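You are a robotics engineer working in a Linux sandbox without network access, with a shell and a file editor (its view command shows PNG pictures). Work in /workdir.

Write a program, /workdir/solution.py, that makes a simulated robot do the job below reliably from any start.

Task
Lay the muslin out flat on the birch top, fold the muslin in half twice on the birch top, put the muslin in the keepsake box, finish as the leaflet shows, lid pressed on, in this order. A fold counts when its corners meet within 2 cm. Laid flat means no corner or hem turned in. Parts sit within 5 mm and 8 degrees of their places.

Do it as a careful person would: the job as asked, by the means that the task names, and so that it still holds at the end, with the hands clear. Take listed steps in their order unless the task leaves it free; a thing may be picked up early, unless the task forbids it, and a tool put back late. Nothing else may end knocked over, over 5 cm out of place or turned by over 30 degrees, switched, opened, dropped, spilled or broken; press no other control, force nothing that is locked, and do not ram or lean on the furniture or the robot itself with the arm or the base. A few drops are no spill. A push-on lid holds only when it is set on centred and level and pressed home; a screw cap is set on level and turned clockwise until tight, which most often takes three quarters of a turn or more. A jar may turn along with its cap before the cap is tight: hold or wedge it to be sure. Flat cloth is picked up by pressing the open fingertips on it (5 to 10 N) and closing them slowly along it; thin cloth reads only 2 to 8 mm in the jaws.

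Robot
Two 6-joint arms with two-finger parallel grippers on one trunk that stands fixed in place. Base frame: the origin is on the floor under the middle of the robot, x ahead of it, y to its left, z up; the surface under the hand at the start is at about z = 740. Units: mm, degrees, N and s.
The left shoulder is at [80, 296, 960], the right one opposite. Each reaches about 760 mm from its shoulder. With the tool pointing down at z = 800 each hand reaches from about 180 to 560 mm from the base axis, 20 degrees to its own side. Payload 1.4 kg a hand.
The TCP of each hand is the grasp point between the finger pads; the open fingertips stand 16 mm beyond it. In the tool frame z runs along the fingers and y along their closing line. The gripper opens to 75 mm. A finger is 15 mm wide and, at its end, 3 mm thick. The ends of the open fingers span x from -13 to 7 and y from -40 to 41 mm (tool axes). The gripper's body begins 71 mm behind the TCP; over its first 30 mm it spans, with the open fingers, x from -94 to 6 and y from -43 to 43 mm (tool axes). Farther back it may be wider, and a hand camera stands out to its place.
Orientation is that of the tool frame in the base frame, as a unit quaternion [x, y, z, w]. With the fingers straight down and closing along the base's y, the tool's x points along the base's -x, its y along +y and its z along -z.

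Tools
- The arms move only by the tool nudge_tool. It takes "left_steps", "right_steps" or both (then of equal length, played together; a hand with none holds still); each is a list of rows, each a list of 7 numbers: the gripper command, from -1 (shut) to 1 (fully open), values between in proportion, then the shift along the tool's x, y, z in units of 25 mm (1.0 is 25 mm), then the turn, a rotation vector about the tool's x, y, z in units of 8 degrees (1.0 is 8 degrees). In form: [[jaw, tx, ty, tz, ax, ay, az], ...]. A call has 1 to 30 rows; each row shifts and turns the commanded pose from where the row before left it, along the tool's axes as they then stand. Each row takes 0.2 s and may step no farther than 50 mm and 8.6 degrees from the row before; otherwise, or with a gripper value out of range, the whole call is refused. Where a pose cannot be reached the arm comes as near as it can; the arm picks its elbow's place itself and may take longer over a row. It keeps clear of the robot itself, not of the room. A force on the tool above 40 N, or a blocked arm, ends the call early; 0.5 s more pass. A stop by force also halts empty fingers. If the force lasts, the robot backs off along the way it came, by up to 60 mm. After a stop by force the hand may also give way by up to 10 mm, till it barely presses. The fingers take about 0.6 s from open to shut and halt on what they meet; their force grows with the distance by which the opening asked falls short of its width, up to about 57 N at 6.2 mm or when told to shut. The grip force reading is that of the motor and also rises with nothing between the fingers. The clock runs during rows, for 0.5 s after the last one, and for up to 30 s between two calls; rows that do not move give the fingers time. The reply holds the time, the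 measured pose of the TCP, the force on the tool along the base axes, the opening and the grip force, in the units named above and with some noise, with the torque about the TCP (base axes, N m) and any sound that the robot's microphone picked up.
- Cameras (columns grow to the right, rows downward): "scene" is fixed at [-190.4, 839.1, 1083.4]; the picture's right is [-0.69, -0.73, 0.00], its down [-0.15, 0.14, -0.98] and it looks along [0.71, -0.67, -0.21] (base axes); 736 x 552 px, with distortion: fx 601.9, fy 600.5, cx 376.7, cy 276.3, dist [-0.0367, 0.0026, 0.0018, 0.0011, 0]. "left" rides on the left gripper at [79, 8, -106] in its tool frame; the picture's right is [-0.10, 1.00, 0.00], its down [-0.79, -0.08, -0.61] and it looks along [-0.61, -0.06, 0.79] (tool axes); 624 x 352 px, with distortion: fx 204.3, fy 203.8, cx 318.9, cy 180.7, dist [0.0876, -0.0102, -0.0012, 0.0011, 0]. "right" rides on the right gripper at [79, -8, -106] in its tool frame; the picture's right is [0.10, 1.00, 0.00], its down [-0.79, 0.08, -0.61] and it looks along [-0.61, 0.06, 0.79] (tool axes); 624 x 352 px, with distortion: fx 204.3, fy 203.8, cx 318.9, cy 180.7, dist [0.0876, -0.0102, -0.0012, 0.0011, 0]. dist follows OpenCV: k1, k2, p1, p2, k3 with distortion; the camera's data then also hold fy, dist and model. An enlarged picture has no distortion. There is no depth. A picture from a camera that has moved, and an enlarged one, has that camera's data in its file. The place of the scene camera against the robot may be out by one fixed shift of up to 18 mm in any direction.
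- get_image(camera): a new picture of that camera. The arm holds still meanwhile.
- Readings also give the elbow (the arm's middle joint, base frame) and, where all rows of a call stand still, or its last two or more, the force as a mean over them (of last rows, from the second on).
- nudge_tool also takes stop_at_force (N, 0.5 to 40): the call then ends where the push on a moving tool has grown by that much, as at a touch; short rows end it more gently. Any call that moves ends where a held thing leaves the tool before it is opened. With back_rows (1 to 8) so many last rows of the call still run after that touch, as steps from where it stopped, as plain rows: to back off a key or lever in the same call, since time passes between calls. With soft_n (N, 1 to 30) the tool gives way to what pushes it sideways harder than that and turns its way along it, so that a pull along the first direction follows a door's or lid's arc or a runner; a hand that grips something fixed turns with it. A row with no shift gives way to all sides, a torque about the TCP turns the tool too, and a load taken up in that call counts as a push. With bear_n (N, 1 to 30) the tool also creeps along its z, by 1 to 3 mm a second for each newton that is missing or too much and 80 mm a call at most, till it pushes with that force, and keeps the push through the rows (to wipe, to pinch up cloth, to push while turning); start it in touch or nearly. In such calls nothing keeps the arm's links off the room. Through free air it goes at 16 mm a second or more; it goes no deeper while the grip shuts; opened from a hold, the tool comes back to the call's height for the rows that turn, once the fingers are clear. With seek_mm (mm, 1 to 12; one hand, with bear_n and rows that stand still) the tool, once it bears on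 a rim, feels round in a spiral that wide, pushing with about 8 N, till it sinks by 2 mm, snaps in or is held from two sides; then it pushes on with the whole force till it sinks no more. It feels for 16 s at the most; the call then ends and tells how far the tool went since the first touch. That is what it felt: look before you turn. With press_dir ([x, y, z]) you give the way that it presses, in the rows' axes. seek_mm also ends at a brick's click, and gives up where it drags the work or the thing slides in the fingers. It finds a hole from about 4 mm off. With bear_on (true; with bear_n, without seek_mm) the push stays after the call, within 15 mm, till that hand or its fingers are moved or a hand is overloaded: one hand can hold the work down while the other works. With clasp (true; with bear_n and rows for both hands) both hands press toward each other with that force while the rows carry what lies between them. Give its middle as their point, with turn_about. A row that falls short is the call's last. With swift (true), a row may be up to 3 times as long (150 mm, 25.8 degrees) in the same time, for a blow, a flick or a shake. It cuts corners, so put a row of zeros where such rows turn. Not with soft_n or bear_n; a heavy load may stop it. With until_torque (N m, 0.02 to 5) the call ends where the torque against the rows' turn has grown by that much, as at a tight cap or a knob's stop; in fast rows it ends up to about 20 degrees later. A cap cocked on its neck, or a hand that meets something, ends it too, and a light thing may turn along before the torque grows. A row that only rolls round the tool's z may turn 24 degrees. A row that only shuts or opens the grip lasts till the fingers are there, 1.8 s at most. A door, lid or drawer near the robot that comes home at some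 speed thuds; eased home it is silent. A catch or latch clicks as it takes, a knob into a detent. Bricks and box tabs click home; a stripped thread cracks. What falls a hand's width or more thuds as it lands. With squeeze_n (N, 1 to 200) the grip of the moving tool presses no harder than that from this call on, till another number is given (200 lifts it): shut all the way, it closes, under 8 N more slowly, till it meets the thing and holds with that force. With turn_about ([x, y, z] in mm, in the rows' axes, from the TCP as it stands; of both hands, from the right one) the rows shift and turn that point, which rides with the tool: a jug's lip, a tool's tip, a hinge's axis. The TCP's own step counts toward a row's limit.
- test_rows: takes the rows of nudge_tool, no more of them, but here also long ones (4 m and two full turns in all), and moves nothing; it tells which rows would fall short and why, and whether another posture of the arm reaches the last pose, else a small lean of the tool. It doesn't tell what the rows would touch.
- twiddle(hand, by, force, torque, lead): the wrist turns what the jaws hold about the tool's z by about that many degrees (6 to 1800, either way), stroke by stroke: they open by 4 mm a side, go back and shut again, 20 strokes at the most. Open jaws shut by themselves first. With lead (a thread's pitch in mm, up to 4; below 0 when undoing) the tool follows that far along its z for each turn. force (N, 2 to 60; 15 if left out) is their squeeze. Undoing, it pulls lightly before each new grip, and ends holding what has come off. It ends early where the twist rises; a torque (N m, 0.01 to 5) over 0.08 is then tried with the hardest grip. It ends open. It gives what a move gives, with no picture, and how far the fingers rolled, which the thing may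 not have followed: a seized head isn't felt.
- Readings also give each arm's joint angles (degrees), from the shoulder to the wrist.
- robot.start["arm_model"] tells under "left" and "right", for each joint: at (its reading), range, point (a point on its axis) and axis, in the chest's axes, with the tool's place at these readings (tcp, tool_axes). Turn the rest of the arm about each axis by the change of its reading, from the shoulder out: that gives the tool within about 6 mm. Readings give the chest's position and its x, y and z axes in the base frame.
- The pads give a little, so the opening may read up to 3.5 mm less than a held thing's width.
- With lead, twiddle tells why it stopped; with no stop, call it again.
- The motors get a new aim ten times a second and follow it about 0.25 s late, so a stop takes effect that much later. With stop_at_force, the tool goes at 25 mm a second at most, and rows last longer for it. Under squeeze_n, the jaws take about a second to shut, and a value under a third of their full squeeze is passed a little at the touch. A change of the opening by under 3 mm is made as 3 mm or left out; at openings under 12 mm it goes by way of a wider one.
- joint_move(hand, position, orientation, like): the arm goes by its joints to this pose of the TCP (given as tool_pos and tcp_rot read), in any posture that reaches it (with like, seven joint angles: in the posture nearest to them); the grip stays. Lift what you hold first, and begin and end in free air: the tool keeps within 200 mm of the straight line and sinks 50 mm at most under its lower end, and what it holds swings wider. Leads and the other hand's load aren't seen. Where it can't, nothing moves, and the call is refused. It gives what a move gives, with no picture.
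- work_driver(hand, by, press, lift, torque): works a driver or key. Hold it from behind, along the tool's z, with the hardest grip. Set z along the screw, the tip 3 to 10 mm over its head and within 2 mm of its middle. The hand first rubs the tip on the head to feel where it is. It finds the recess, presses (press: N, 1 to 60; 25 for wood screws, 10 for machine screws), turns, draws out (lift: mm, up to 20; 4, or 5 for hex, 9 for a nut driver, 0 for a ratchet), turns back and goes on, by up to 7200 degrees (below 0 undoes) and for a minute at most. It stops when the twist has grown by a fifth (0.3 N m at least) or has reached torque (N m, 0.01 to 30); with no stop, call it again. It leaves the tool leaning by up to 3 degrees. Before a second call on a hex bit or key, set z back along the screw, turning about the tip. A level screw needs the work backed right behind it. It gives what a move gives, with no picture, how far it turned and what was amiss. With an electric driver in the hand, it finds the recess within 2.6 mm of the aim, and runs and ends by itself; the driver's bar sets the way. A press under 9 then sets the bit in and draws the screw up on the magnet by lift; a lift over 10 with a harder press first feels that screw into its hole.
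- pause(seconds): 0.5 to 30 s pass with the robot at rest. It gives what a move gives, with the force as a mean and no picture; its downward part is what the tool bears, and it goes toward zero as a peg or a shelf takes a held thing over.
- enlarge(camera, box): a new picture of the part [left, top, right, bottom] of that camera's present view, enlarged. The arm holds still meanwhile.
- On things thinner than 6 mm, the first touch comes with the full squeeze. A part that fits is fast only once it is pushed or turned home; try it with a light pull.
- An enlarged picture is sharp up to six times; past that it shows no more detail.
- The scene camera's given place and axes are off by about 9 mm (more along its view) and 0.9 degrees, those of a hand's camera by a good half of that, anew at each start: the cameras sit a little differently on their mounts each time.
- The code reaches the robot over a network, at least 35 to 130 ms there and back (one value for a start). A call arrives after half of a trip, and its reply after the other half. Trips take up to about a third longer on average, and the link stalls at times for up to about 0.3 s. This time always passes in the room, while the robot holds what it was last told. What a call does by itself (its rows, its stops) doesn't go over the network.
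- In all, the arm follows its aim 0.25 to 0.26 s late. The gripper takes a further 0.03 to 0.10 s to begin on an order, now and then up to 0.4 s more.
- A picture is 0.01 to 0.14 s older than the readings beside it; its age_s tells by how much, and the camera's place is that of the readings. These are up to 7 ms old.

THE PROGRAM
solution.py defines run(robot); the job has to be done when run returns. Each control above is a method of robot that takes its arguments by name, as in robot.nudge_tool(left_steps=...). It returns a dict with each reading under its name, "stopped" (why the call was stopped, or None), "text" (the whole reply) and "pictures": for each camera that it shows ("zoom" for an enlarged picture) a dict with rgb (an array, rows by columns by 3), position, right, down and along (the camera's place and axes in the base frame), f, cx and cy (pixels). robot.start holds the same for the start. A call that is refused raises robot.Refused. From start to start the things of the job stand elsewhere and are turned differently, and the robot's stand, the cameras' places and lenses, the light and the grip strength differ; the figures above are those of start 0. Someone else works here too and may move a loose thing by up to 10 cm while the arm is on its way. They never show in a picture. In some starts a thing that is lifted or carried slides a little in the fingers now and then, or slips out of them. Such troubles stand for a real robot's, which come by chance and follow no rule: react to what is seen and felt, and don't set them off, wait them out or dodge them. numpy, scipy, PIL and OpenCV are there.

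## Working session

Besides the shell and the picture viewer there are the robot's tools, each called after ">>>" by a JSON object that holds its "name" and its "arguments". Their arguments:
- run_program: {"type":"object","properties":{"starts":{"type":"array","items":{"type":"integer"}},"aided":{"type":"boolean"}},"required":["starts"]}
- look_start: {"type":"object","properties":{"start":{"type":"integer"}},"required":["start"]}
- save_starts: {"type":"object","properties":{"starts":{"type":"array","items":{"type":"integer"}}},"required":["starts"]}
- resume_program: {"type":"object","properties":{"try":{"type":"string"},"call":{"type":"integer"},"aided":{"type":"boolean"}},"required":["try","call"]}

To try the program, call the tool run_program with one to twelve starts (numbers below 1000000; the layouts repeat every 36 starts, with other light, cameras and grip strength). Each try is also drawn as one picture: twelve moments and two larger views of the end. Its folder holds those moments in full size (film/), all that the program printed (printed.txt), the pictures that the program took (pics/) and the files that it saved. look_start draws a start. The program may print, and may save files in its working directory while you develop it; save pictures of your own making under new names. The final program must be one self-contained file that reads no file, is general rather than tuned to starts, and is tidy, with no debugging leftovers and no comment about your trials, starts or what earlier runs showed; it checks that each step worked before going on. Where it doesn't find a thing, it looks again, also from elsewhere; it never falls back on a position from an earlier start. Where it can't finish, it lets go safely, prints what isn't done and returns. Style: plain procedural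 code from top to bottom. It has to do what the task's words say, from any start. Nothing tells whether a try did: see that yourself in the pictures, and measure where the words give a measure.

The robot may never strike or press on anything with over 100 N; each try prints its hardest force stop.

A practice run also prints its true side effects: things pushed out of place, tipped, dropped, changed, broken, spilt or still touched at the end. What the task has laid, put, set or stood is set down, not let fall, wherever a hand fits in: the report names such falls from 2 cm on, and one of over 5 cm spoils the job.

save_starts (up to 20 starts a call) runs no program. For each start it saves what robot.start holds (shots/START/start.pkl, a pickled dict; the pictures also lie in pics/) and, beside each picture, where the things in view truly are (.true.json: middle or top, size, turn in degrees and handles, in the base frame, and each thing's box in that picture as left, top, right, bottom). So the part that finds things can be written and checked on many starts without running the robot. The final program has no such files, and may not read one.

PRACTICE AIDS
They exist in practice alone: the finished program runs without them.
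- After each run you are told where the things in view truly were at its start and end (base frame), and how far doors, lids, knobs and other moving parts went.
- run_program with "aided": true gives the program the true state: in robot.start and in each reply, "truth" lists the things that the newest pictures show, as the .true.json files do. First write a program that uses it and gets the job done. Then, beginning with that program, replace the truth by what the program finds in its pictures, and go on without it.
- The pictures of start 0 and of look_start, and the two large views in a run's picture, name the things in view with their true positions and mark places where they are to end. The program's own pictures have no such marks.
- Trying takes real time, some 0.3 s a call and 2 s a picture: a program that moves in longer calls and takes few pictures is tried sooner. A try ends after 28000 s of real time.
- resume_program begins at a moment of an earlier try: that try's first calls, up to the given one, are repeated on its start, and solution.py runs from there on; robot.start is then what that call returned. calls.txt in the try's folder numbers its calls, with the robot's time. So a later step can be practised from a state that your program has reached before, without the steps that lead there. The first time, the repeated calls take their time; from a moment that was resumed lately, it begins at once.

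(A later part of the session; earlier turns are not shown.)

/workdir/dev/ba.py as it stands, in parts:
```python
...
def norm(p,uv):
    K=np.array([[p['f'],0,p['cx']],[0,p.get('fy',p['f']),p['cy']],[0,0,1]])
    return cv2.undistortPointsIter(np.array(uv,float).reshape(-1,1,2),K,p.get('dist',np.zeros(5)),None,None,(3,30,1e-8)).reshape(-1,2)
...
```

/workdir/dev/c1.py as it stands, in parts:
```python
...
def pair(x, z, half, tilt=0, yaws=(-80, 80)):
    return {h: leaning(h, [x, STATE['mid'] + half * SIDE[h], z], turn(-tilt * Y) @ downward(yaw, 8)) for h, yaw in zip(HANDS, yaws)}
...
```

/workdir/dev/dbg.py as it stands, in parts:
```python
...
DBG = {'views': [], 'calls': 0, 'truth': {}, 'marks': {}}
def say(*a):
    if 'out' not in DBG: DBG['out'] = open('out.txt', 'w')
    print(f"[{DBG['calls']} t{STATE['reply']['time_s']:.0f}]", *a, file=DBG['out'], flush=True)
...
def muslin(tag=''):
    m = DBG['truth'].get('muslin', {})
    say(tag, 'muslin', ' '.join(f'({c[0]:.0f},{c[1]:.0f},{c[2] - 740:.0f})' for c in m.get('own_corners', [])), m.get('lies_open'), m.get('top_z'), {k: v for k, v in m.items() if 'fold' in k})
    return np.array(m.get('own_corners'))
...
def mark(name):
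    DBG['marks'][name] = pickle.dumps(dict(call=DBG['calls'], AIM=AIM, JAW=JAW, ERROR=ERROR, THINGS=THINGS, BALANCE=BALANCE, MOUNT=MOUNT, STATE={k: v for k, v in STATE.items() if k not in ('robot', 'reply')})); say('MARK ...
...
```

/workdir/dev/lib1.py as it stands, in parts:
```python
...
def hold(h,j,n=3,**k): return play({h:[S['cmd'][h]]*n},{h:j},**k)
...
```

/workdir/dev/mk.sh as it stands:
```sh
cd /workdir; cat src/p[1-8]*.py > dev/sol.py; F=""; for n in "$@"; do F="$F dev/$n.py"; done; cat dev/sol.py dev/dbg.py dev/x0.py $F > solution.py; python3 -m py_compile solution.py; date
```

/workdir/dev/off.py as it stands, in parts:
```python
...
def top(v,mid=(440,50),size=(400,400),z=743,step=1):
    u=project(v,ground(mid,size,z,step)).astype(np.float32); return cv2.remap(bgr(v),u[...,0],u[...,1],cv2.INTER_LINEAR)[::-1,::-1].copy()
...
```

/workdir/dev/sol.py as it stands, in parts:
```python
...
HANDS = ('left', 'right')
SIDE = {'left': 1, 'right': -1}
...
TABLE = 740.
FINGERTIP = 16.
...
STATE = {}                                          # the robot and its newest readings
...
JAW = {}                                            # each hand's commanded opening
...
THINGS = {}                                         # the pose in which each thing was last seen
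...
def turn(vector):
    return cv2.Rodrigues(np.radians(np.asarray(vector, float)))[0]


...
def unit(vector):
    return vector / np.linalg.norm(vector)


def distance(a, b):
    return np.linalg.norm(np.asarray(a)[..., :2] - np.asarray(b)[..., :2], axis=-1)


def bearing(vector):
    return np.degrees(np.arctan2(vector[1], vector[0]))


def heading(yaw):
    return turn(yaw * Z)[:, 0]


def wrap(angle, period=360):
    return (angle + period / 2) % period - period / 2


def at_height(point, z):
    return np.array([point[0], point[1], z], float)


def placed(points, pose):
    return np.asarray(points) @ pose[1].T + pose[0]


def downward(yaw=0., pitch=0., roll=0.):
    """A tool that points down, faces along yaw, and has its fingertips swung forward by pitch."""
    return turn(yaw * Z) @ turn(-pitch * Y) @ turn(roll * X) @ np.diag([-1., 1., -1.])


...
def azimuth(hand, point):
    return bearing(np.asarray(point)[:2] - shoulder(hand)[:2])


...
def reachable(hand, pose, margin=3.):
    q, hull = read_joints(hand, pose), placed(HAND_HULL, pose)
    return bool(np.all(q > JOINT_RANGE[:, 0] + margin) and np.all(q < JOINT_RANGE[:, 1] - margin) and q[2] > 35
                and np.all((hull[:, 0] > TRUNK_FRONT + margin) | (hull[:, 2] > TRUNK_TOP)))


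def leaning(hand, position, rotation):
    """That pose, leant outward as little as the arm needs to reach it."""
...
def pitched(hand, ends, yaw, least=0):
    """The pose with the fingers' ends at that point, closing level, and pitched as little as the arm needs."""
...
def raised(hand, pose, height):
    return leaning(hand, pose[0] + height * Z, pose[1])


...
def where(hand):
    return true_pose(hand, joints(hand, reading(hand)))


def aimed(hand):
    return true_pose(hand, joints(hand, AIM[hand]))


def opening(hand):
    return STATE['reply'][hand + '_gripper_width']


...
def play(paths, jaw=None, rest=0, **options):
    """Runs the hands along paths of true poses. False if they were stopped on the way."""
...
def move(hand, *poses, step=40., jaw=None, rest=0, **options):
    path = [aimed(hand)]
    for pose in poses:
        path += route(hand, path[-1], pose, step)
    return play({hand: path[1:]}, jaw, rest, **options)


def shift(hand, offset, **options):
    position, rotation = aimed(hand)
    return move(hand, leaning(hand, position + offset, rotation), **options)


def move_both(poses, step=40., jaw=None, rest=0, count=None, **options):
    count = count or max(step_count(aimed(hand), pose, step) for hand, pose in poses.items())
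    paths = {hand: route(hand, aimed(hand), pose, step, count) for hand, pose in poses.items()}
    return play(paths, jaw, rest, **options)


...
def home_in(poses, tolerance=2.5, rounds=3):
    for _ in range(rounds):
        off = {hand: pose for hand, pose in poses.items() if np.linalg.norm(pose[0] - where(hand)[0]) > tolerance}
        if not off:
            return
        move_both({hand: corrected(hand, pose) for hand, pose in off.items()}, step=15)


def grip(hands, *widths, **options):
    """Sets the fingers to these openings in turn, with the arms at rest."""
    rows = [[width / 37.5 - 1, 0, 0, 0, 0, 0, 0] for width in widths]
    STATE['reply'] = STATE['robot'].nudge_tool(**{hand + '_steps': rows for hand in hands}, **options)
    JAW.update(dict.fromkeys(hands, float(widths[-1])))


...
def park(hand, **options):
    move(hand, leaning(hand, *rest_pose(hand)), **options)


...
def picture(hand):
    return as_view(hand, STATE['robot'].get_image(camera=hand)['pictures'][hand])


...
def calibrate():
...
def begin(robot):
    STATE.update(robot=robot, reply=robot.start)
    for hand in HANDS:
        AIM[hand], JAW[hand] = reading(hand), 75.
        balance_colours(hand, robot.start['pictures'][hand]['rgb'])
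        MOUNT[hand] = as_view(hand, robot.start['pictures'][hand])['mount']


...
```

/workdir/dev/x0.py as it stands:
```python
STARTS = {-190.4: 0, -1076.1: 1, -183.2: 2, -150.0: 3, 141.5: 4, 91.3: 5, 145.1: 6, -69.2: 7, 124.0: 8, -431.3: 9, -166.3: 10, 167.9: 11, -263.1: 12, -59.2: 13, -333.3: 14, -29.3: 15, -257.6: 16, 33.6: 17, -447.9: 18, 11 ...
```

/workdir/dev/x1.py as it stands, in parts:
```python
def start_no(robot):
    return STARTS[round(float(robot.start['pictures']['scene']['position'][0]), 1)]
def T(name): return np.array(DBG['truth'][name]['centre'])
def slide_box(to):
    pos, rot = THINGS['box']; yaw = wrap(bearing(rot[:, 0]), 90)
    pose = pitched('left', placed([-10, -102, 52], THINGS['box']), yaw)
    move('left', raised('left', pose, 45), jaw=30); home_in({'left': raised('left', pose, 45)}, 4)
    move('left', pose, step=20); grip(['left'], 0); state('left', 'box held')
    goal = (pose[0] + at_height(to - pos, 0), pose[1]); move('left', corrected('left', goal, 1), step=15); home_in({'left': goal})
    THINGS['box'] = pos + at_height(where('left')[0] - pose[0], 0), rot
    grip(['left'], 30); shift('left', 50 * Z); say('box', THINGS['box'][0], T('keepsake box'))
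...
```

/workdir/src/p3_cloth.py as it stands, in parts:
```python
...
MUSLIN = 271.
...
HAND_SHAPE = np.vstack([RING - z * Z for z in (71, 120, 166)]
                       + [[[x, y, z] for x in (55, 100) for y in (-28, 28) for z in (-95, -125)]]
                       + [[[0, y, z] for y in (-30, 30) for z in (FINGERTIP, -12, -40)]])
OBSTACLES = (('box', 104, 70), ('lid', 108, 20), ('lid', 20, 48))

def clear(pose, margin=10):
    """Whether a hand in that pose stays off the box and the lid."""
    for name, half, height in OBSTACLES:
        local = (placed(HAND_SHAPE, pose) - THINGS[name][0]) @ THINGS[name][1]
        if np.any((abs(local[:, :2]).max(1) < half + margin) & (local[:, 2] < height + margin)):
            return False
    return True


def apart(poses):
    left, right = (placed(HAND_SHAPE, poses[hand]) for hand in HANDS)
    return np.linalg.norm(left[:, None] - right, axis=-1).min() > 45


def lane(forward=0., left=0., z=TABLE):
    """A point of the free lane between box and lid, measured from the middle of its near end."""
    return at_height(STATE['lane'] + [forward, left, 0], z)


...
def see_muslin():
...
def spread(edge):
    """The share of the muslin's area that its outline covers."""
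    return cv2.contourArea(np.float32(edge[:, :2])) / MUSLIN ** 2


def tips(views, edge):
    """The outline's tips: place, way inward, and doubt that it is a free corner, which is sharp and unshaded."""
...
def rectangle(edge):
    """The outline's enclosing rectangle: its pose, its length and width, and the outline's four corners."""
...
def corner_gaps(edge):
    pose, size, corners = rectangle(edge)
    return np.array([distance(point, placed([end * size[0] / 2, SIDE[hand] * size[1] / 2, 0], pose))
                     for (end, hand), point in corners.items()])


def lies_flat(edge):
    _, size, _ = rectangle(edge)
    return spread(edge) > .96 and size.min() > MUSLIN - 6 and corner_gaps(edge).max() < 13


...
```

View /workdir/dev/a.png

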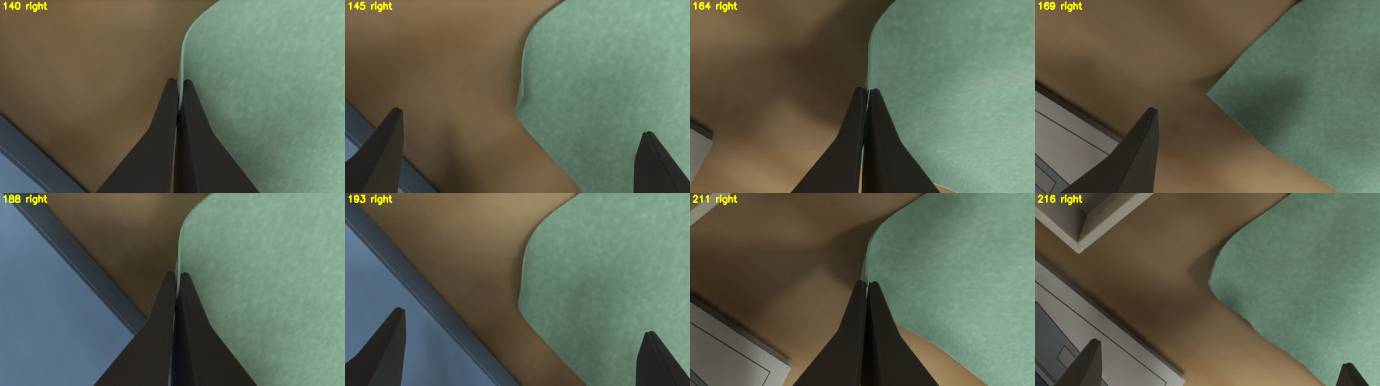

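```bash
cd /workdir
cp src/p3_cloth.py dev/p3_old.py && python3 - <<'E'
s=open('src/p3_cloth.py').read()
head=s[:s.index('def lies_flat')]
head=head.replace("OBSTACLES = (('box', 104, 70), ('lid', 108, 20), ('lid', 20, 48))","OBSTACLES = (('box', (104, 104, 70)), ('lid', (108, 108, 20)), ('lid', (20, 20, 48)), ('tray', (28, 100, 20)))")
head=head.replace('''    """Whether a hand in that pose stays off the box and the lid."""
    for name, half, height in OBSTACLES:
        local = (placed(HAND_SHAPE, pose) - THINGS[name][0]) @ THINGS[name][1]
        if np.any((abs(local[:, :2]).max(1) < half + margin) & (local[:, 2] < height + margin)):
            return False
    return True
''','''    """Whether a hand in that pose stays off the box, the lid and the tray."""
    return not any(np.all(abs((placed(HAND_SHAPE, pose) - THINGS[name][0]) @ THINGS[name][1]) < np.add(size, margin), 1).any()
                   for name, size in OBSTACLES)
''')
tail='''def is_square(edge):
    return spread(edge) > .9 and rectangle(edge)[1].min() > MUSLIN - 14


# ---------------------------------------------------------------- handling the muslin

LAY = [(70, 296), (45, 294), (22, 290), (8, 284), (0, 278), (0, 274), (0, 272), (0, 272), (0, 272), (25, 265),
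       (50, 258), (78, 249), (106, 236), (135, 217), (163, 192), (191, 162), (219, 131), (247, 99), (275, 68)]
ARCH = [(.04, 30), (.13, 54), (.25, 74), (.38, 86), (.5, 90), (.62, 84), (.75, 68), (.86, 48), (.94, 30)]


def pinch_pose(hand, spot, yaw, pitch):
    rotation = downward(yaw, pitch)
    pose = spot - rotation @ [np.clip(pitch, -5, 5), 0, FINGERTIP], rotation
    fits = reachable(hand, pose, 5) and reachable(hand, (pose[0] + 25 * Z, rotation), 2) and clear(pose)
    return pose if fits else None


def corner_pinch(hand, tip, yaw, pitch):
    """The pose in which one finger lands inside that tip and the other beside the cloth, so that the edge rides up."""
    point, inward = tip[:2]
    closing = heading(yaw + 90) * np.sign(heading(yaw + 90) @ inward)
    return pinch_pose(hand, point + 20 * inward - (13 - 6 * STATE['misses']) * closing, yaw, pitch)


def facing(hand, trail):
    return -SIDE[hand] * (85 + STATE['k'] * trail)


def pair_poses(ends, trail):
    """Poses in which the hands face each other and pinch two tips; trail tells if the cloth lies beyond them."""
    axis, options = bearing(ends['left'][0] - ends['right'][0]) - 90, {}
    for hand in HANDS:
        tries = [(splay ** 2 + pitch ** 2, corner_pinch(hand, ends[hand], axis + facing(hand, trail) + splay, pitch))
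                 for splay in (-45, -30, -15, 0, 15, 30, 45) for pitch in range(8, 45, 6)]
        options[hand] = [option for option in tries if option[1]]
    pairs = [(a + b, {'left': left, 'right': right}) for a, left in options['left'] for b, right in options['right']]
    return next((poses for _, poses in sorted(pairs, key=lambda pair: pair[0]) if apart(poses)), None)


def single_pose(hand, spot, closing):
    """The most upright pose with the fingers' ends at that spot, closing about along that way."""
    tries = [(splay, pitch, flip) for splay in (0, -15, 15, -30, 30) for pitch in range(-16, 41, 8) for flip in (-90, 90)]
    for splay, pitch, flip in sorted(tries, key=lambda option: 2 * option[0] ** 2 + option[1] ** 2):
        yaw = bearing(closing) + flip + splay
        pose = abs(wrap(yaw - azimuth(hand, spot))) < 100 and pinch_pose(hand, spot, yaw, pitch)
        if pose:
            return pose
    return None


def holding(hand):
    return JAW[hand] == 0 and opening(hand) > .5


def lift(hands, height, **options):
    return move_both({hand: raised(hand, aimed(hand), height) for hand in hands}, **options)


def pinch(poses, width=38., press=12.):
    """Presses the open fingertips on the cloth and closes them along it. True if every hand holds some."""
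    move_both({hand: raised(hand, pose, 100) for hand, pose in poses.items()}, jaw=width)
    near = {hand: (pose[0] + 14 * Z, pose[1]) for hand, pose in poses.items()}
    if move_both(near, step=25):
        home_in(near, 2.5, 2)
        lift(poses, -14 - press, step=6)
        grip(poses, 0)
        lift(poses, 14 + press, step=12)
    held = all(holding(hand) for hand in poses)
    STATE['misses'] = 0 if held else (STATE['misses'] + 1) % 4
    if not held:
        let_go(list(poses))
    return held


def let_go(hands):
    grip(hands, 60)
    lift(hands, 110, step=30)


def abreast(middle, half, trail, axis=90.):
    """Poses of the hands facing each other across middle, leant back as far as their reach and their bodies need."""
    poses, least = {}, int(np.clip((120 - half) * .55, 8, 42))
    for hand in HANDS:
        point, yaw = middle + SIDE[hand] * half * heading(axis), axis - 90 + facing(hand, trail)
        tries = [(point, downward(yaw + ease * SIDE[hand] * trail, pitch))
                 for ease in (0, 10, 20, 30) for pitch in range(least, least + (23 if point[2] < 800 else 1), 2)]
        poses[hand] = (next((pose for pose in tries if reachable(hand, pose, 5)), None)
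                       or leaning(hand, point, downward(axis - 90 - 85 * SIDE[hand], least)))
    return poses


def glide(poses, **options):
    return play({hand: [pair[hand] for pair in poses] for hand in HANDS}, **options)


def span():
    return distance(where('left')[0], where('right')[0])


def runway(trail, run, height):
    return lane(170 + trail * (165 - run), 0, TABLE + height)


def hang(trail, tension):
    """Lifts the muslin and draws the hands apart until it is taut between them. Gives half of their distance."""
    left, right = (aimed(hand)[0] for hand in HANDS)
    half, axis = min(span() / 2, 120), bearing(left - right)
    start, end = at_height((left + right) / 2, 860), runway(trail, 120, 292)
    lift(HANDS, 45)
    move_both(abreast(start, half, 0, np.clip(axis, 30, 150)))
    glide([abreast(start + part * (end - start), half, trail * part, axis + (90 - axis) * max(part, .3))
           for part in np.linspace(0, 1, 8)[1:]], rest=1)
    lag = min(2 * half - span(), 0)
    while half < 136 and 2 * half - span() < tension + lag and all(map(holding, HANDS)):
        half += 5
        move_both(abreast(end, half, trail))
    return span() / 2


def lay(half, trail):
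    """Lets the hanging muslin down while the hands draw it along the lane, so that its lower hem trails."""
    height = STATE['height']
    glide([abreast(runway(trail, run, z), half, trail) for run, z in LAY])
    poses = abreast(runway(trail, 310 - height / 2, FINGERTIP + height), half - STATE['ease'], trail)
    move_both(poses, step=15)
    home_in(poses, 4, 1)
    let_go(HANDS)


def best_pair(views, edge, dice, avoid):
    """Pinch poses on the two tips that most likely are neighbouring corners, and the side where the cloth lies."""
    found, options = tips(views, edge), []
    for left in found:
        for right in found:
            gap = left[0] - right[0]
            length = np.linalg.norm(gap)
            if length < 70 or abs(bearing(gap) - 90) > 75:
                continue
            across = np.cross(edge - left[0], gap)[:, 2] / length
            trail = np.sign(across.mean())
            cost = (left[2] + right[2] + min(across.max(), -across.min()) / 30 + abs(bearing(gap) - 90) / 90
                    + min(abs(length - 262) / 35, 2.5) + (length > 295) * 2 + dice() + avoid.get(trail, 0))
            options.append((cost, {'left': left, 'right': right}, trail))
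    for _, ends, trail in sorted(options, key=lambda option: option[0]):
        poses = pair_poses(ends, trail)
        if poses:
            return poses, trail
    return None, 0


def drop_in_lane(hand):
    """Carries what one hand holds of the muslin over the lane and lets it down there."""
    rotation = downward(-40 * SIDE[hand])
    lift([hand], 150)
    move(hand, *(leaning(hand, lane(x, y * SIDE[hand], z), rotation)
                 for x, y, z in ((200, 0, 1100), (220, -30, 1020), (160, 20, 900), (60, 70, 790))), step=30)
    let_go([hand])


def nearer_hand(point):
    """The hand on that point's side of the lane; the other one is moved out of its way."""
    hand = HANDS[int(point[1] < lane()[1])]
    park(HANDS[hand == 'left'])
    return hand


def fetch_muslin(views, edge):
    """Takes the muslin by one tip and brings it into the lane."""
    for point, inward, _ in sorted(tips(views, edge), key=lambda tip: tip[2] + distance(tip[0], lane(130)) / 100):
        hand = nearer_hand(point)
        pose = single_pose(hand, point + 12 * inward, inward)
        if pose:
            return pinch({hand: pose}) and drop_in_lane(hand)
    raise RuntimeError('the muslin lies out of reach')


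def shake_out(poses, trail, tension):
    """Hangs the muslin between the hands and lays it down again. True if both hands kept their hold."""
    if not pinch(poses):
        return False
    half = hang(trail, tension)
    held = [hand for hand in HANDS if holding(hand)]
    if len(held) == 2:
        lay(half, trail)
    elif held:
        park(HANDS[held[0] == 'left'], jaw=75)
        drop_in_lane(held[0])
    return len(held) == 2


def pull_corner(edge, key, hover):
    """Takes one corner of the nearly square muslin and draws it out. Hovering, it finds only a flap on top."""
    pose, size, corners = rectangle(edge)
    inward = -unit(pose[1] @ [key[0], SIDE[key[1]], 0])
    point = placed([key[0] * size[0] / 2, SIDE[key[1]] * size[1] / 2, 0], pose)
    point = point + inward * ((corners[key] - point) @ inward) if hover else corners[key]
    hand = nearer_hand(point)
    grasp = single_pose(hand, point + 6 * inward, inward)
    if not grasp or not (pinch({hand: grasp}, 60, -2) if hover else pinch({hand: grasp})):
        STATE['misses'] = 0
        return False
    goal = grasp[0] - 14 * inward + 22 * Z, grasp[1]
    goal = goal if reachable(hand, goal) and clear(goal) else raised(hand, grasp, 22)
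    move(hand, raised(hand, grasp, 36), goal, step=12)
    let_go([hand])
    return True


def flatten():
    """Works on the muslin until it lies flat in the lane, and gives its outline then."""
    dice, avoid, pulled, turn_over, before = np.random.default_rng(1), {}, {}, True, 0
    for attempt in range(24):
        views, edge = see_muslin()
        (middle, rotation), size, corners = rectangle(edge)
        gaps = dict(zip(corners, corner_gaps(edge)))
        turned = [key for key in corners if gaps[key] > (25 if pulled.get(key) else 13)]
        if is_square(edge):
            in_lane = abs(middle[1] - lane()[1]) < 35 and abs(middle[0] - lane(150)[0]) < 35 and abs(bearing(rotation[:, 0])) < 12
            if not turned and spread(edge) > .96 - attempt * .002 and in_lane:
                return edge
            key = max((key for key in turned if key not in pulled), key=gaps.get, default=None)
            if key:
                a, b = (corners[key] - corners[other] for other in ((-key[0], key[1]), (key[0], HANDS[key[1] == 'left'])))
                found = [tip for tip in tips(views, edge) if distance(tip[0], corners[key]) < 10 and tip[2] < 1.6]
                pulled[key] = pull_corner(edge, key, not found)
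                continue
            hidden = [key for key in turned if not pulled[key]]
            if hidden:
                turn_over, avoid = True, {-hidden[0][0]: 6}
        stale = spread(edge) < min(before + .05, .8)
        poses, trail = best_pair(views, edge, lambda: dice.random() * (2 * stale + STATE['misses']), avoid)
        before = spread(edge)
        if not poses:
            fetch_muslin(views, edge)
            continue
        trail = -trail if turn_over or spread(edge) < .45 else trail
        if shake_out(poses, trail, 5 if is_square(edge) else 12):
            avoid, pulled, turn_over = {trail: 2.5}, {}, False
    raise RuntimeError('the muslin does not lie flat')


def fold_forward(edge):
    """Brings the far corners onto the near ones."""
    pose, _, corners = rectangle(edge)
    poses = pair_poses({hand: (corners[1, hand], -unit(pose[1] @ [1, SIDE[hand], 0])) for hand in HANDS}, -1)
    if not poses or not pinch(poses):
        return False
    axis = bearing(corners[-1, 'left'] - corners[-1, 'right'])
    start, half = (where('left')[0] + where('right')[0]) / 2, span() / 2 + 1
    goal = (corners[-1, 'left'] + corners[-1, 'right']) / 2 + 13 * heading(axis - 90)
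    glide([abreast(at_height(start + part * (goal - start), TABLE + FINGERTIP + z), half, 2 * part - 1, axis)
           for part, z in ARCH])
    poses = abreast(at_height(goal, TABLE + FINGERTIP + 10), half, 1, axis)
    move_both(poses, step=15)
    home_in(poses, 2, 3)
    held = all(map(holding, HANDS))
    let_go(HANDS)
    return held


def fold_sideways(edge):
    """Brings the right end of the folded strip onto its left end."""
    pose, size, corners = rectangle(edge)
    forward, left = pose[1][:, 0], pose[1][:, 1]
    park('right')
    grasp = single_pose('left', corners[-1, 'right'] + STATE['along'] * forward + (4 + 6 * STATE['misses']) * left, left)
    if not grasp or not pinch({'left': grasp}):
        return False
    start = where('left')[0]
    goal = start + corners[-1, 'left'] - corners[-1, 'right'] - 18 * left
    play({'left': [leaning('left', at_height(start + part * (goal - start), TABLE + FINGERTIP + z), grasp[1])
                   for part, z in ARCH]})
    poses = {'left': leaning('left', at_height(goal, TABLE + FINGERTIP + 12), grasp[1])}
    move_both(poses, step=15)
    home_in(poses, 2, 3)
    held = holding('left')
    grip(['left'], 36)
    lift(['left'], 110, step=30)
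    return held


def stow_muslin(edge):
    """Takes the folded muslin by its last crease, draws it over the rim and lays it in the front of the box."""
    pose, size, _ = rectangle(edge)
    park('right')
    grasp = single_pose('left', placed([-10, 6 + 6 * STATE['misses'] - size[1] / 2, 0], pose), pose[1][:, 1])
    if not grasp or not pinch({'left': grasp}, 50):
        return False
    box = THINGS['box']
    rotation = box[1] @ downward()
    way = [(grasp[0] + [0, y, z], grasp[1]) for y, z in ((20, 60), (50, 120), (70, 170))]
    way += [(placed([-40, y, z], box), rotation) for y, z in ((-130, 190), (-60, 170), (0, 125), (35, 75), (50, 32))]
    move('left', *(leaning('left', *pose) for pose in way), step=22)
    held = holding('left')
    grip(['left'], 30)
    lift(['left'], 110, step=30)
    return held
'''
open('src/p3_cloth.py','w').write(head+tail)
E
cat > dev/c4.py <<'E'
def lid_aside():
    box = THINGS['box'][0]; picture('right'); pos = at_height(T('keepsake lid'), THINGS['lid'][0][2]); rot = THINGS['lid'][1]; yaw = wrap(bearing(rot[:, 0]), 90)
    x = max(box[0] - 65, 265); y = box[1] - 560
    for n in ('toy brick', 'tooth tin'):
        if T(n)[0] < x + 108 + 38: y = max(y, T(n)[1] + 108 + 40)
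    for _ in range(2):
        pose = pitched('right', pos + 25 * Z, (10 + yaw / 2) if x > 290 else 82 + yaw)
        move('right', raised('right', pose, 45), jaw=55); picture('right'); pos = at_height(T('keepsake lid'), pos[2])
    home_in({'right': raised('right', pose, 45)}, 3)
    move('right', pose, step=20); home_in({'right': pose}); grip(['right'], 0)
    goal = np.array([x, y, pose[0][2]]), turn(-yaw * Z) @ pose[1]
    move('right', raised('right', pose, 40), raised('right', goal, 40), step=25); home_in({'right': raised('right', goal, 40)}, 4)
    shift('right', -48 * Z, step=15); grip(['right'], 55); shift('right', 60 * Z); say('lid', goal[0], T('keepsake lid'), DBG['truth']['keepsake lid']['yaw'])
    THINGS['lid'] = at_height(goal[0], 746), np.eye(3)
def prepare(robot):
    begin(robot); calibrate(); STATE['home'] = THINGS['box']; b = THINGS['box'][0]; STATE['misses'] = 0
    THINGS['tray'] = at_height(T('little tray'), 746), turn(wrap(DBG['truth']['little tray']['yaw'] + 90, 180) * Z)
    y = max(b[1] - 225, placed([[-28, 100, 0], [28, 100, 0]], THINGS['tray'])[:, 1].max() + 170)
    STATE['lane'] = np.array([max(b[0] - 105, 255), y, TABLE])
    lid_aside(); park('right'); slide_box(np.array([b[0], y + 288, TABLE])); park('left')
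def grips(): return [(opening(h), STATE['reply'][h + '_grip_force']) for h in HANDS]
def logged(name, after=None):
    f = globals()[name]
    def g(*a, **k):
        r = f(*a, **k); (after or (lambda r, *a, **k: say(' ', name, '->', r, [x for x in a if isinstance(x, (tuple, bool, int, float, np.floating))])))(r, *a, **k); return r
    globals()[name] = g
def _seen(r):
    views, edge = r; STATE['n'] = STATE.get('n', -1) + 1; muslin('look %d' % STATE['n']); mark('look%d' % STATE['n'])
    say('   area %.2f' % spread(edge), 'size', rectangle(edge)[1], 'gaps', corner_gaps(edge), 'tips', [(t[0][:2].round().astype(int).tolist(), round(float(t[2]), 1)) for t in tips(views, edge)])
logged('see_muslin', _seen)
logged('pinch', lambda r, p, *a: say('  pinch', r, grips(), *[(q[0].round(), round(bearing(-q[1][:, 0])), round(np.degrees(np.arccos(-q[1][2, 2])))) for q in p.values()]))
logged('hang', lambda r, *a: (say('  span %.0f' % span(), grips()), muslin('hang')))
logged('best_pair', lambda r, *a: say('  side', r[1]))
for n in ('shake_out', 'pull_corner', 'fetch_muslin', 'fold_forward', 'fold_sideways', 'stow_muslin'): logged(n)
def meet(tag):
    C = np.array(DBG['truth']['muslin']['own_corners']); D = np.linalg.norm(C[:, None] - C, axis=-1); muslin(tag); say('MEET', tag, D[np.triu_indices(4, 1)].round())
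E
cat > dev/e19.py <<'E'
def main(robot):
    s = start_no(robot); prepare(robot); i = [0, 8, 12, 22, 26, 31, 29, 14, 5, 15, 33, 24].index(s)
    STATE.update(k=(0, 28)[i % 2], height=(6, 25)[i // 2 % 2], ease=(0, 5)[i // 2 % 2], along=(30, 45, 60)[i % 3]); say('variant', STATE['k'], STATE['height'], STATE['along'])
    edge = flatten(); say('FLAT'); mark('flat')
    for _ in range(3):
        ok = fold_forward(edge); views, edge = see_muslin()
        if ok: break
    meet('once'); mark('once')
    for _ in range(3):
        ok = fold_sideways(edge); views, edge = see_muslin()
        if ok: break
    meet('twice'); mark('twice')
    for _ in range(3):
        if stow_muslin(edge): break
        views, edge = see_muslin()
    move('left', leaning('left', placed([-20, 0, 200], THINGS['box']), downward(0, 10)), jaw=75, rest=2); picture('left'); meet('stowed'); mark('stowed')
E
bash dev/mk.sh x1 c4 e19; cat > dev/t17.py <<'E'
from off import *
for x0,y0 in ((270,90),(255,90),(255,118),(270,125),(270,-10)):
  STATE['lane']=np.array([x0,y0,740.]); THINGS['box']=np.array([x0+105,y0+288,740.]),np.eye(3); THINGS['lid']=np.array([x0+40,y0-332,746.]),np.eye(3);THINGS['tray']=np.array([x0+290,y0-270,746.]),np.eye(3)
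  for k in (0,28):
    for tr in (1,-1):
        STATE.update(k=k,misses=0); out=[]
        for x,z in [(0,272),(120,292),(106,236),(219,131),(275,68),(307,22)]:
            try: P=abreast(runway(tr,x,z),118,tr); out.append('%d/%d y%d/%d%s'%(*[np.degrees(np.arccos(-p[1][2,2])) for p in P.values()],*[bearing(-p[1][:,0]) for p in P.values()],'' if apart(P) and all(clear(p) for p in P.values()) else '!'))
            except RuntimeError as e: out.append('X')
        xc=10 if tr>0 else 290
        p=pair_poses({h:(lane(xc,135*SIDE[h]),unit(np.array([tr,-SIDE[h],0.]))) for h in HANDS},tr)
        print(x0,y0,k,tr,*out,'pinch',p and [(round(bearing(-q[1][:, 0])), round(np.degrees(np.arccos(-q[1][2, 2])))) for q in p.values()],sep=' | ')
E
cd dev; python3 t17.py
```

```text
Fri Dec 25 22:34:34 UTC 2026
270 | 90 | 0 | 1 | 30/44 y-90/96 | 14/27 y-86/89 | 9/21 y-85/87 | 7/7 y-85/85 | 7/7 y-85/85 | 7/7 y-85/85 | pinch | [(-85, 8), (85, 8)]
270 | 90 | 0 | -1 | 7/7 y-85/85 | 10/16 y-85/86 | 7/7 y-85/85 | 7/10 y-85/85 | 7/17 y-85/87 | 15/23 y-85/88 | pinch | [(-85, 8), (70, 26)]
270 | 90 | 28 | 1 | 30/44 y-90/96 | 14/27 y-86/89 | 9/21 y-85/87 | 8/8 y-113/113 | 8/8 y-113/113 | 8/8 y-113/113 | pinch | [(-113, 8), (113, 8)]
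270 | 90 | 28 | -1 | 7/7 y-57/57 | 10/16 y-85/86 | 7/7 y-57/57 | 7/10 y-57/85 | 7/17 y-57/87 | 14/27 y-57/57 | pinch | [(-57, 8), (42, 20)]
255 | 90 | 0 | 1 | 27/40 y-89/94 | 14/23 y-86/88 | 8/19 y-85/87 | 7/7 y-85/85 | 7/7 y-85/85 | 7/7 y-85/85 | pinch | [(-85, 8), (85, 8)]
255 | 90 | 0 | -1 | 7/7 y-85/85 | 8/14 y-85/86 | 7/7 y-85/85 | 7/7 y-85/115 | 7/15 y-85/86 | 7/19 y-85/87 | pinch | [(-85, 8), (70, 20)]
255 | 90 | 28 | 1 | 27/40 y-89/94 | 14/23 y-86/88 | 8/19 y-85/87 | 8/8 y-113/113 | 8/8 y-113/113 | 8/8 y-113/113 | pinch | [(-113, 14), (113, 14)]
255 | 90 | 28 | -1 | 7/7 y-57/57 | 8/14 y-85/86 | 7/7 y-57/57 | 7/9 y-57/85 | 7/15 y-57/86 | 7/24 y-57/57 | pinch | [(-57, 8), (57, 20)]
255 | 118 | 0 | 1 | 26/44 y-89/96 | 12/27 y-86/89 | 8/22 y-85/87 | 7/7 y-85/85 | 7/7 y-85/85 | 7/7 y-85/85 | pinch | [(-85, 8), (85, 8)]
255 | 118 | 0 | -1 | 7/7 y-85/85 | 8/16 y-85/86 | 7/7 y-85/85 | 7/12 y-85/85 | 7/17 y-85/86 | 7/23 y-85/88 | pinch | [(-85, 8), (70, 26)]
255 | 118 | 28 | 1 | 26/44 y-89/96 | 12/27 y-86/89 | 8/22 y-85/87 | 8/8 y-113/113 | 8/8 y-113/113 | 8/8 y-113/113 | pinch | [(-113, 14), (113, 14)]
255 | 118 | 28 | -1 | 7/7 y-57/57 | 8/16 y-85/86 | 7/7 y-57/57 | 7/12 y-57/85 | 7/17 y-57/86 | 7/27 y-57/57 | pinch | [(-57, 8), (42, 20)]
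270 | 125 | 0 | 1 | 28/46 y-89/97 | 14/31 y-86/91 | 9/25 y-85/89 | 7/7 y-85/85 | 7/7 y-85/85 | 7/7 y-85/85 | pinch | [(-85, 8), (85, 8)]
270 | 125 | 0 | -1 | 7/7 y-85/85 | 9/18 y-85/86 | 7/9 y-85/85 | 7/16 y-85/86 | 7/21 y-85/87 | 11/27 y-85/89 | pinch | [(-85, 8), (70, 32)]
270 | 125 | 28 | 1 | 28/46 y-89/97 | 14/31 y-86/91 | 9/25 y-85/89 | 8/8 y-113/113 | 8/8 y-113/113 | 8/8 y-113/113 | pinch | [(-113, 8), (113, 8)]
270 | 125 | 28 | -1 | 7/7 y-57/57 | 9/18 y-85/86 | 7/9 y-57/85 | 7/16 y-57/86 | 7/21 y-57/87 | 11/27 y-57/89 | pinch | [(-57, 8), (57, 26)]
270 | -10 | 0 | 1 | 35/35 y-92/92 | 19/17 y-87/87 | 13/11 y-86/85 | 7/7 y-85/85 | 7/7 y-85/85 | 7/7 y-85/85 | pinch | [(-85, 8), (85, 8)]
270 | -10 | 0 | -1 | 7/7 y-85/85 | 12/10 y-85/85 | 7/7 y-85/85 | 7/7 y-85/85 | 10/7 y-85/115 | 29/27 y-85/85 | pinch | [(-85, 20), (85, 14)]
270 | -10 | 28 | 1 | 35/35 y-92/92 | 19/17 y-87/87 | 13/11 y-86/85 | 8/8 y-113/113 | 8/8 y-113/113 | 8/8 y-113/113 | pinch | [(-113, 8), (113, 8)]
270 | -10 | 28 | -1 | 7/7 y-57/57 | 12/10 y-85/85 | 7/7 y-57/57 | 7/7 y-57/57 | 10/9 y-85/85 | 19/18 y-57/57 | pinch | [(-57, 14), (57, 14)]
```

```bash
cd /workdir && ls && ls dev runs && cat dev/e19.py && cat dev/c4.py
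```

```text
__pycache__
dev
pics
runs
shots
solution.py
src
start0
dev:
a.png
b.png
b.sh
ba.py
ba0.pkl
ba2.py
ba22.pkl
ba26.pkl
ba29.pkl
c1.py
c2.py
c3.py
c4.py
cals.py
dbg.py
design.py
e1.py
e10.py
e11.py
e12.py
e13.py
e14.py
e15.py
e16.py
e17.py
e18.py
e19.py
e2.py
e3.py
e4.py
e5.py
e6.py
e7.py
e8.py
e9.py
fit0.pkl
fit0.py
fit22.pkl
fit26.pkl
fit29.pkl
kin.py
lib0.py
lib1.py
m_left.png
m_right.png
m_scene.png
mk.sh
mkcal.py
mont.py
off.py
p3_old.py
res.py
sol.py
st1.py
st2.py
t1.py
t10.py
t11.py
t12.py
t13.py
t14.py
t15.py
t16.py
t17.py
t18.py
t2.py
t3.py
t4.py
t5.py
t6.py
t7.py
t8.py
t9.py
tab.py
tips.npy
v.py
vall.py
vlook.py
vz.py
x0.py
x1.py
x2.py
x9.py
zooms26.pkl

runs:
002_start1
004_start17
004_start19
004_start31
004_start8
005_start0
006_start0
006_start22
006_start26
006_start29
007_start0
007_start29
008_start0
008_start22
008_start29
009_start0
009_start22
009_start26
009_start29
010_start0
010_start12
010_start15
010_start17
010_start22
010_start24
010_start26
010_start31
010_start33
010_start34
010_start5
010_start8
011_start0
011_start1
011_start12
011_start22
011_start26
011_start29
011_start31
011_start8
012_start0
012_start1
012_start12
012_start22
012_start26
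012_start29
012_start31
012_start8
013_start0
013_start1
013_start12
013_start15
013_start22
013_start24
013_start26
013_start29
013_start31
013_start33
013_start5
013_start8
014_start33
015_start2
016_start0
016_start1
016_start12
016_start15
016_start22
016_start24
016_start26
016_start29
016_start31
016_start33
016_start5
016_start8
017_start0
017_start1
017_start12
017_start15
017_start22
017_start24
017_start26
017_start29
017_start31
017_start33
017_start5
017_start8
018_start31
019_start31
020_start0
020_start1
020_start12
020_start15
020_start22
020_start24
020_start26
020_start29
020_start31
020_start33
020_start5
020_start8
021_start22
022_start22
023_start22
024_start22
025_start0
026_start22
def main(robot):
    s = start_no(robot); prepare(robot); i = [0, 8, 12, 22, 26, 31, 29, 14, 5, 15, 33, 24].index(s)
    STATE.update(k=(0, 28)[i % 2], height=(6, 25)[i // 2 % 2], ease=(0, 5)[i // 2 % 2], along=(30, 45, 60)[i % 3]); say('variant', STATE['k'], STATE['height'], STATE['along'])
    edge = flatten(); say('FLAT'); mark('flat')
    for _ in range(3):
        ok = fold_forward(edge); views, edge = see_muslin()
        if ok: break
    meet('once'); mark('once')
    for _ in range(3):
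        ok = fold_sideways(edge); views, edge = see_muslin()
        if ok: break
    meet('twice'); mark('twice')
    for _ in range(3):
        if stow_muslin(edge): break
        views, edge = see_muslin()
    move('left', leaning('left', placed([-20, 0, 200], THINGS['box']), downward(0, 10)), jaw=75, rest=2); picture('left'); meet('stowed'); mark('stowed')
def lid_aside():
    box = THINGS['box'][0]; picture('right'); pos = at_height(T('keepsake lid'), THINGS['lid'][0][2]); rot = THINGS['lid'][1]; yaw = wrap(bearing(rot[:, 0]), 90)
    x = max(box[0] - 65, 265); y = box[1] - 560
    for n in ('toy brick', 'tooth tin'):
        if T(n)[0] < x + 108 + 38: y = max(y, T(n)[1] + 108 + 40)
    for _ in range(2):
        pose = pitched('right', pos + 25 * Z, (10 + yaw / 2) if x > 290 else 82 + yaw)
        move('right', raised('right', pose, 45), jaw=55); picture('right'); pos = at_height(T('keepsake lid'), pos[2])
    home_in({'right': raised('right', pose, 45)}, 3)
    move('right', pose, step=20); home_in({'right': pose}); grip(['right'], 0)
    goal = np.array([x, y, pose[0][2]]), turn(-yaw * Z) @ pose[1]
    move('right', raised('right', pose, 40), raised('right', goal, 40), step=25); home_in({'right': raised('right', goal, 40)}, 4)
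    shift('right', -48 * Z, step=15); grip(['right'], 55); shift('right', 60 * Z); say('lid', goal[0], T('keepsake lid'), DBG['truth']['keepsake lid']['yaw'])
    THINGS['lid'] = at_height(goal[0], 746), np.eye(3)
def prepare(robot):
    begin(robot); calibrate(); STATE['home'] = THINGS['box']; b = THINGS['box'][0]; STATE['misses'] = 0
    THINGS['tray'] = at_height(T('little tray'), 746), turn(wrap(DBG['truth']['little tray']['yaw'] + 90, 180) * Z)
    y = max(b[1] - 225, placed([[-28, 100, 0], [28, 100, 0]], THINGS['tray'])[:, 1].max() + 170)
    STATE['lane'] = np.array([max(b[0] - 105, 255), y, TABLE])
    lid_aside(); park('right'); slide_box(np.array([b[0], y + 288, TABLE])); park('left')
def grips(): return [(opening(h), STATE['reply'][h + '_grip_force']) for h in HANDS]
def logged(name, after=None):
    f = globals()[name]
    def g(*a, **k):
        r = f(*a, **k); (after or (lambda r, *a, **k: say(' ', name, '->', r, [x for x in a if isinstance(x, (tuple, bool, int, float, np.floating))])))(r, *a, **k); return r
    globals()[name] = g
def _seen(r):
    views, edge = r; STATE['n'] = STATE.get('n', -1) + 1; muslin('look %d' % STATE['n']); mark('look%d' % STATE['n'])
    say('   area %.2f' % spread(edge), 'size', rectangle(edge)[1], 'gaps', corner_gaps(edge), 'tips', [(t[0][:2].round().astype(int).tolist(), round(float(t[2]), 1)) for t in tips(views, edge)])
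logged('see_muslin', _seen)
logged('pinch', lambda r, p, *a: say('  pinch', r, grips(), *[(q[0].round(), round(bearing(-q[1][:, 0])), round(np.degrees(np.arccos(-q[1][2, 2])))) for q in p.values()]))
logged('hang', lambda r, *a: (say('  span %.0f' % span(), grips()), muslin('hang')))
logged('best_pair', lambda r, *a: say('  side', r[1]))
for n in ('shake_out', 'pull_corner', 'fetch_muslin', 'fold_forward', 'fold_sideways', 'stow_muslin'): logged(n)
def meet(tag):
    C = np.array(DBG['truth']['muslin']['own_corners']); D = np.linalg.norm(C[:, None] - C, axis=-1); muslin(tag); say('MEET', tag, D[np.triu_indices(4, 1)].round())
```

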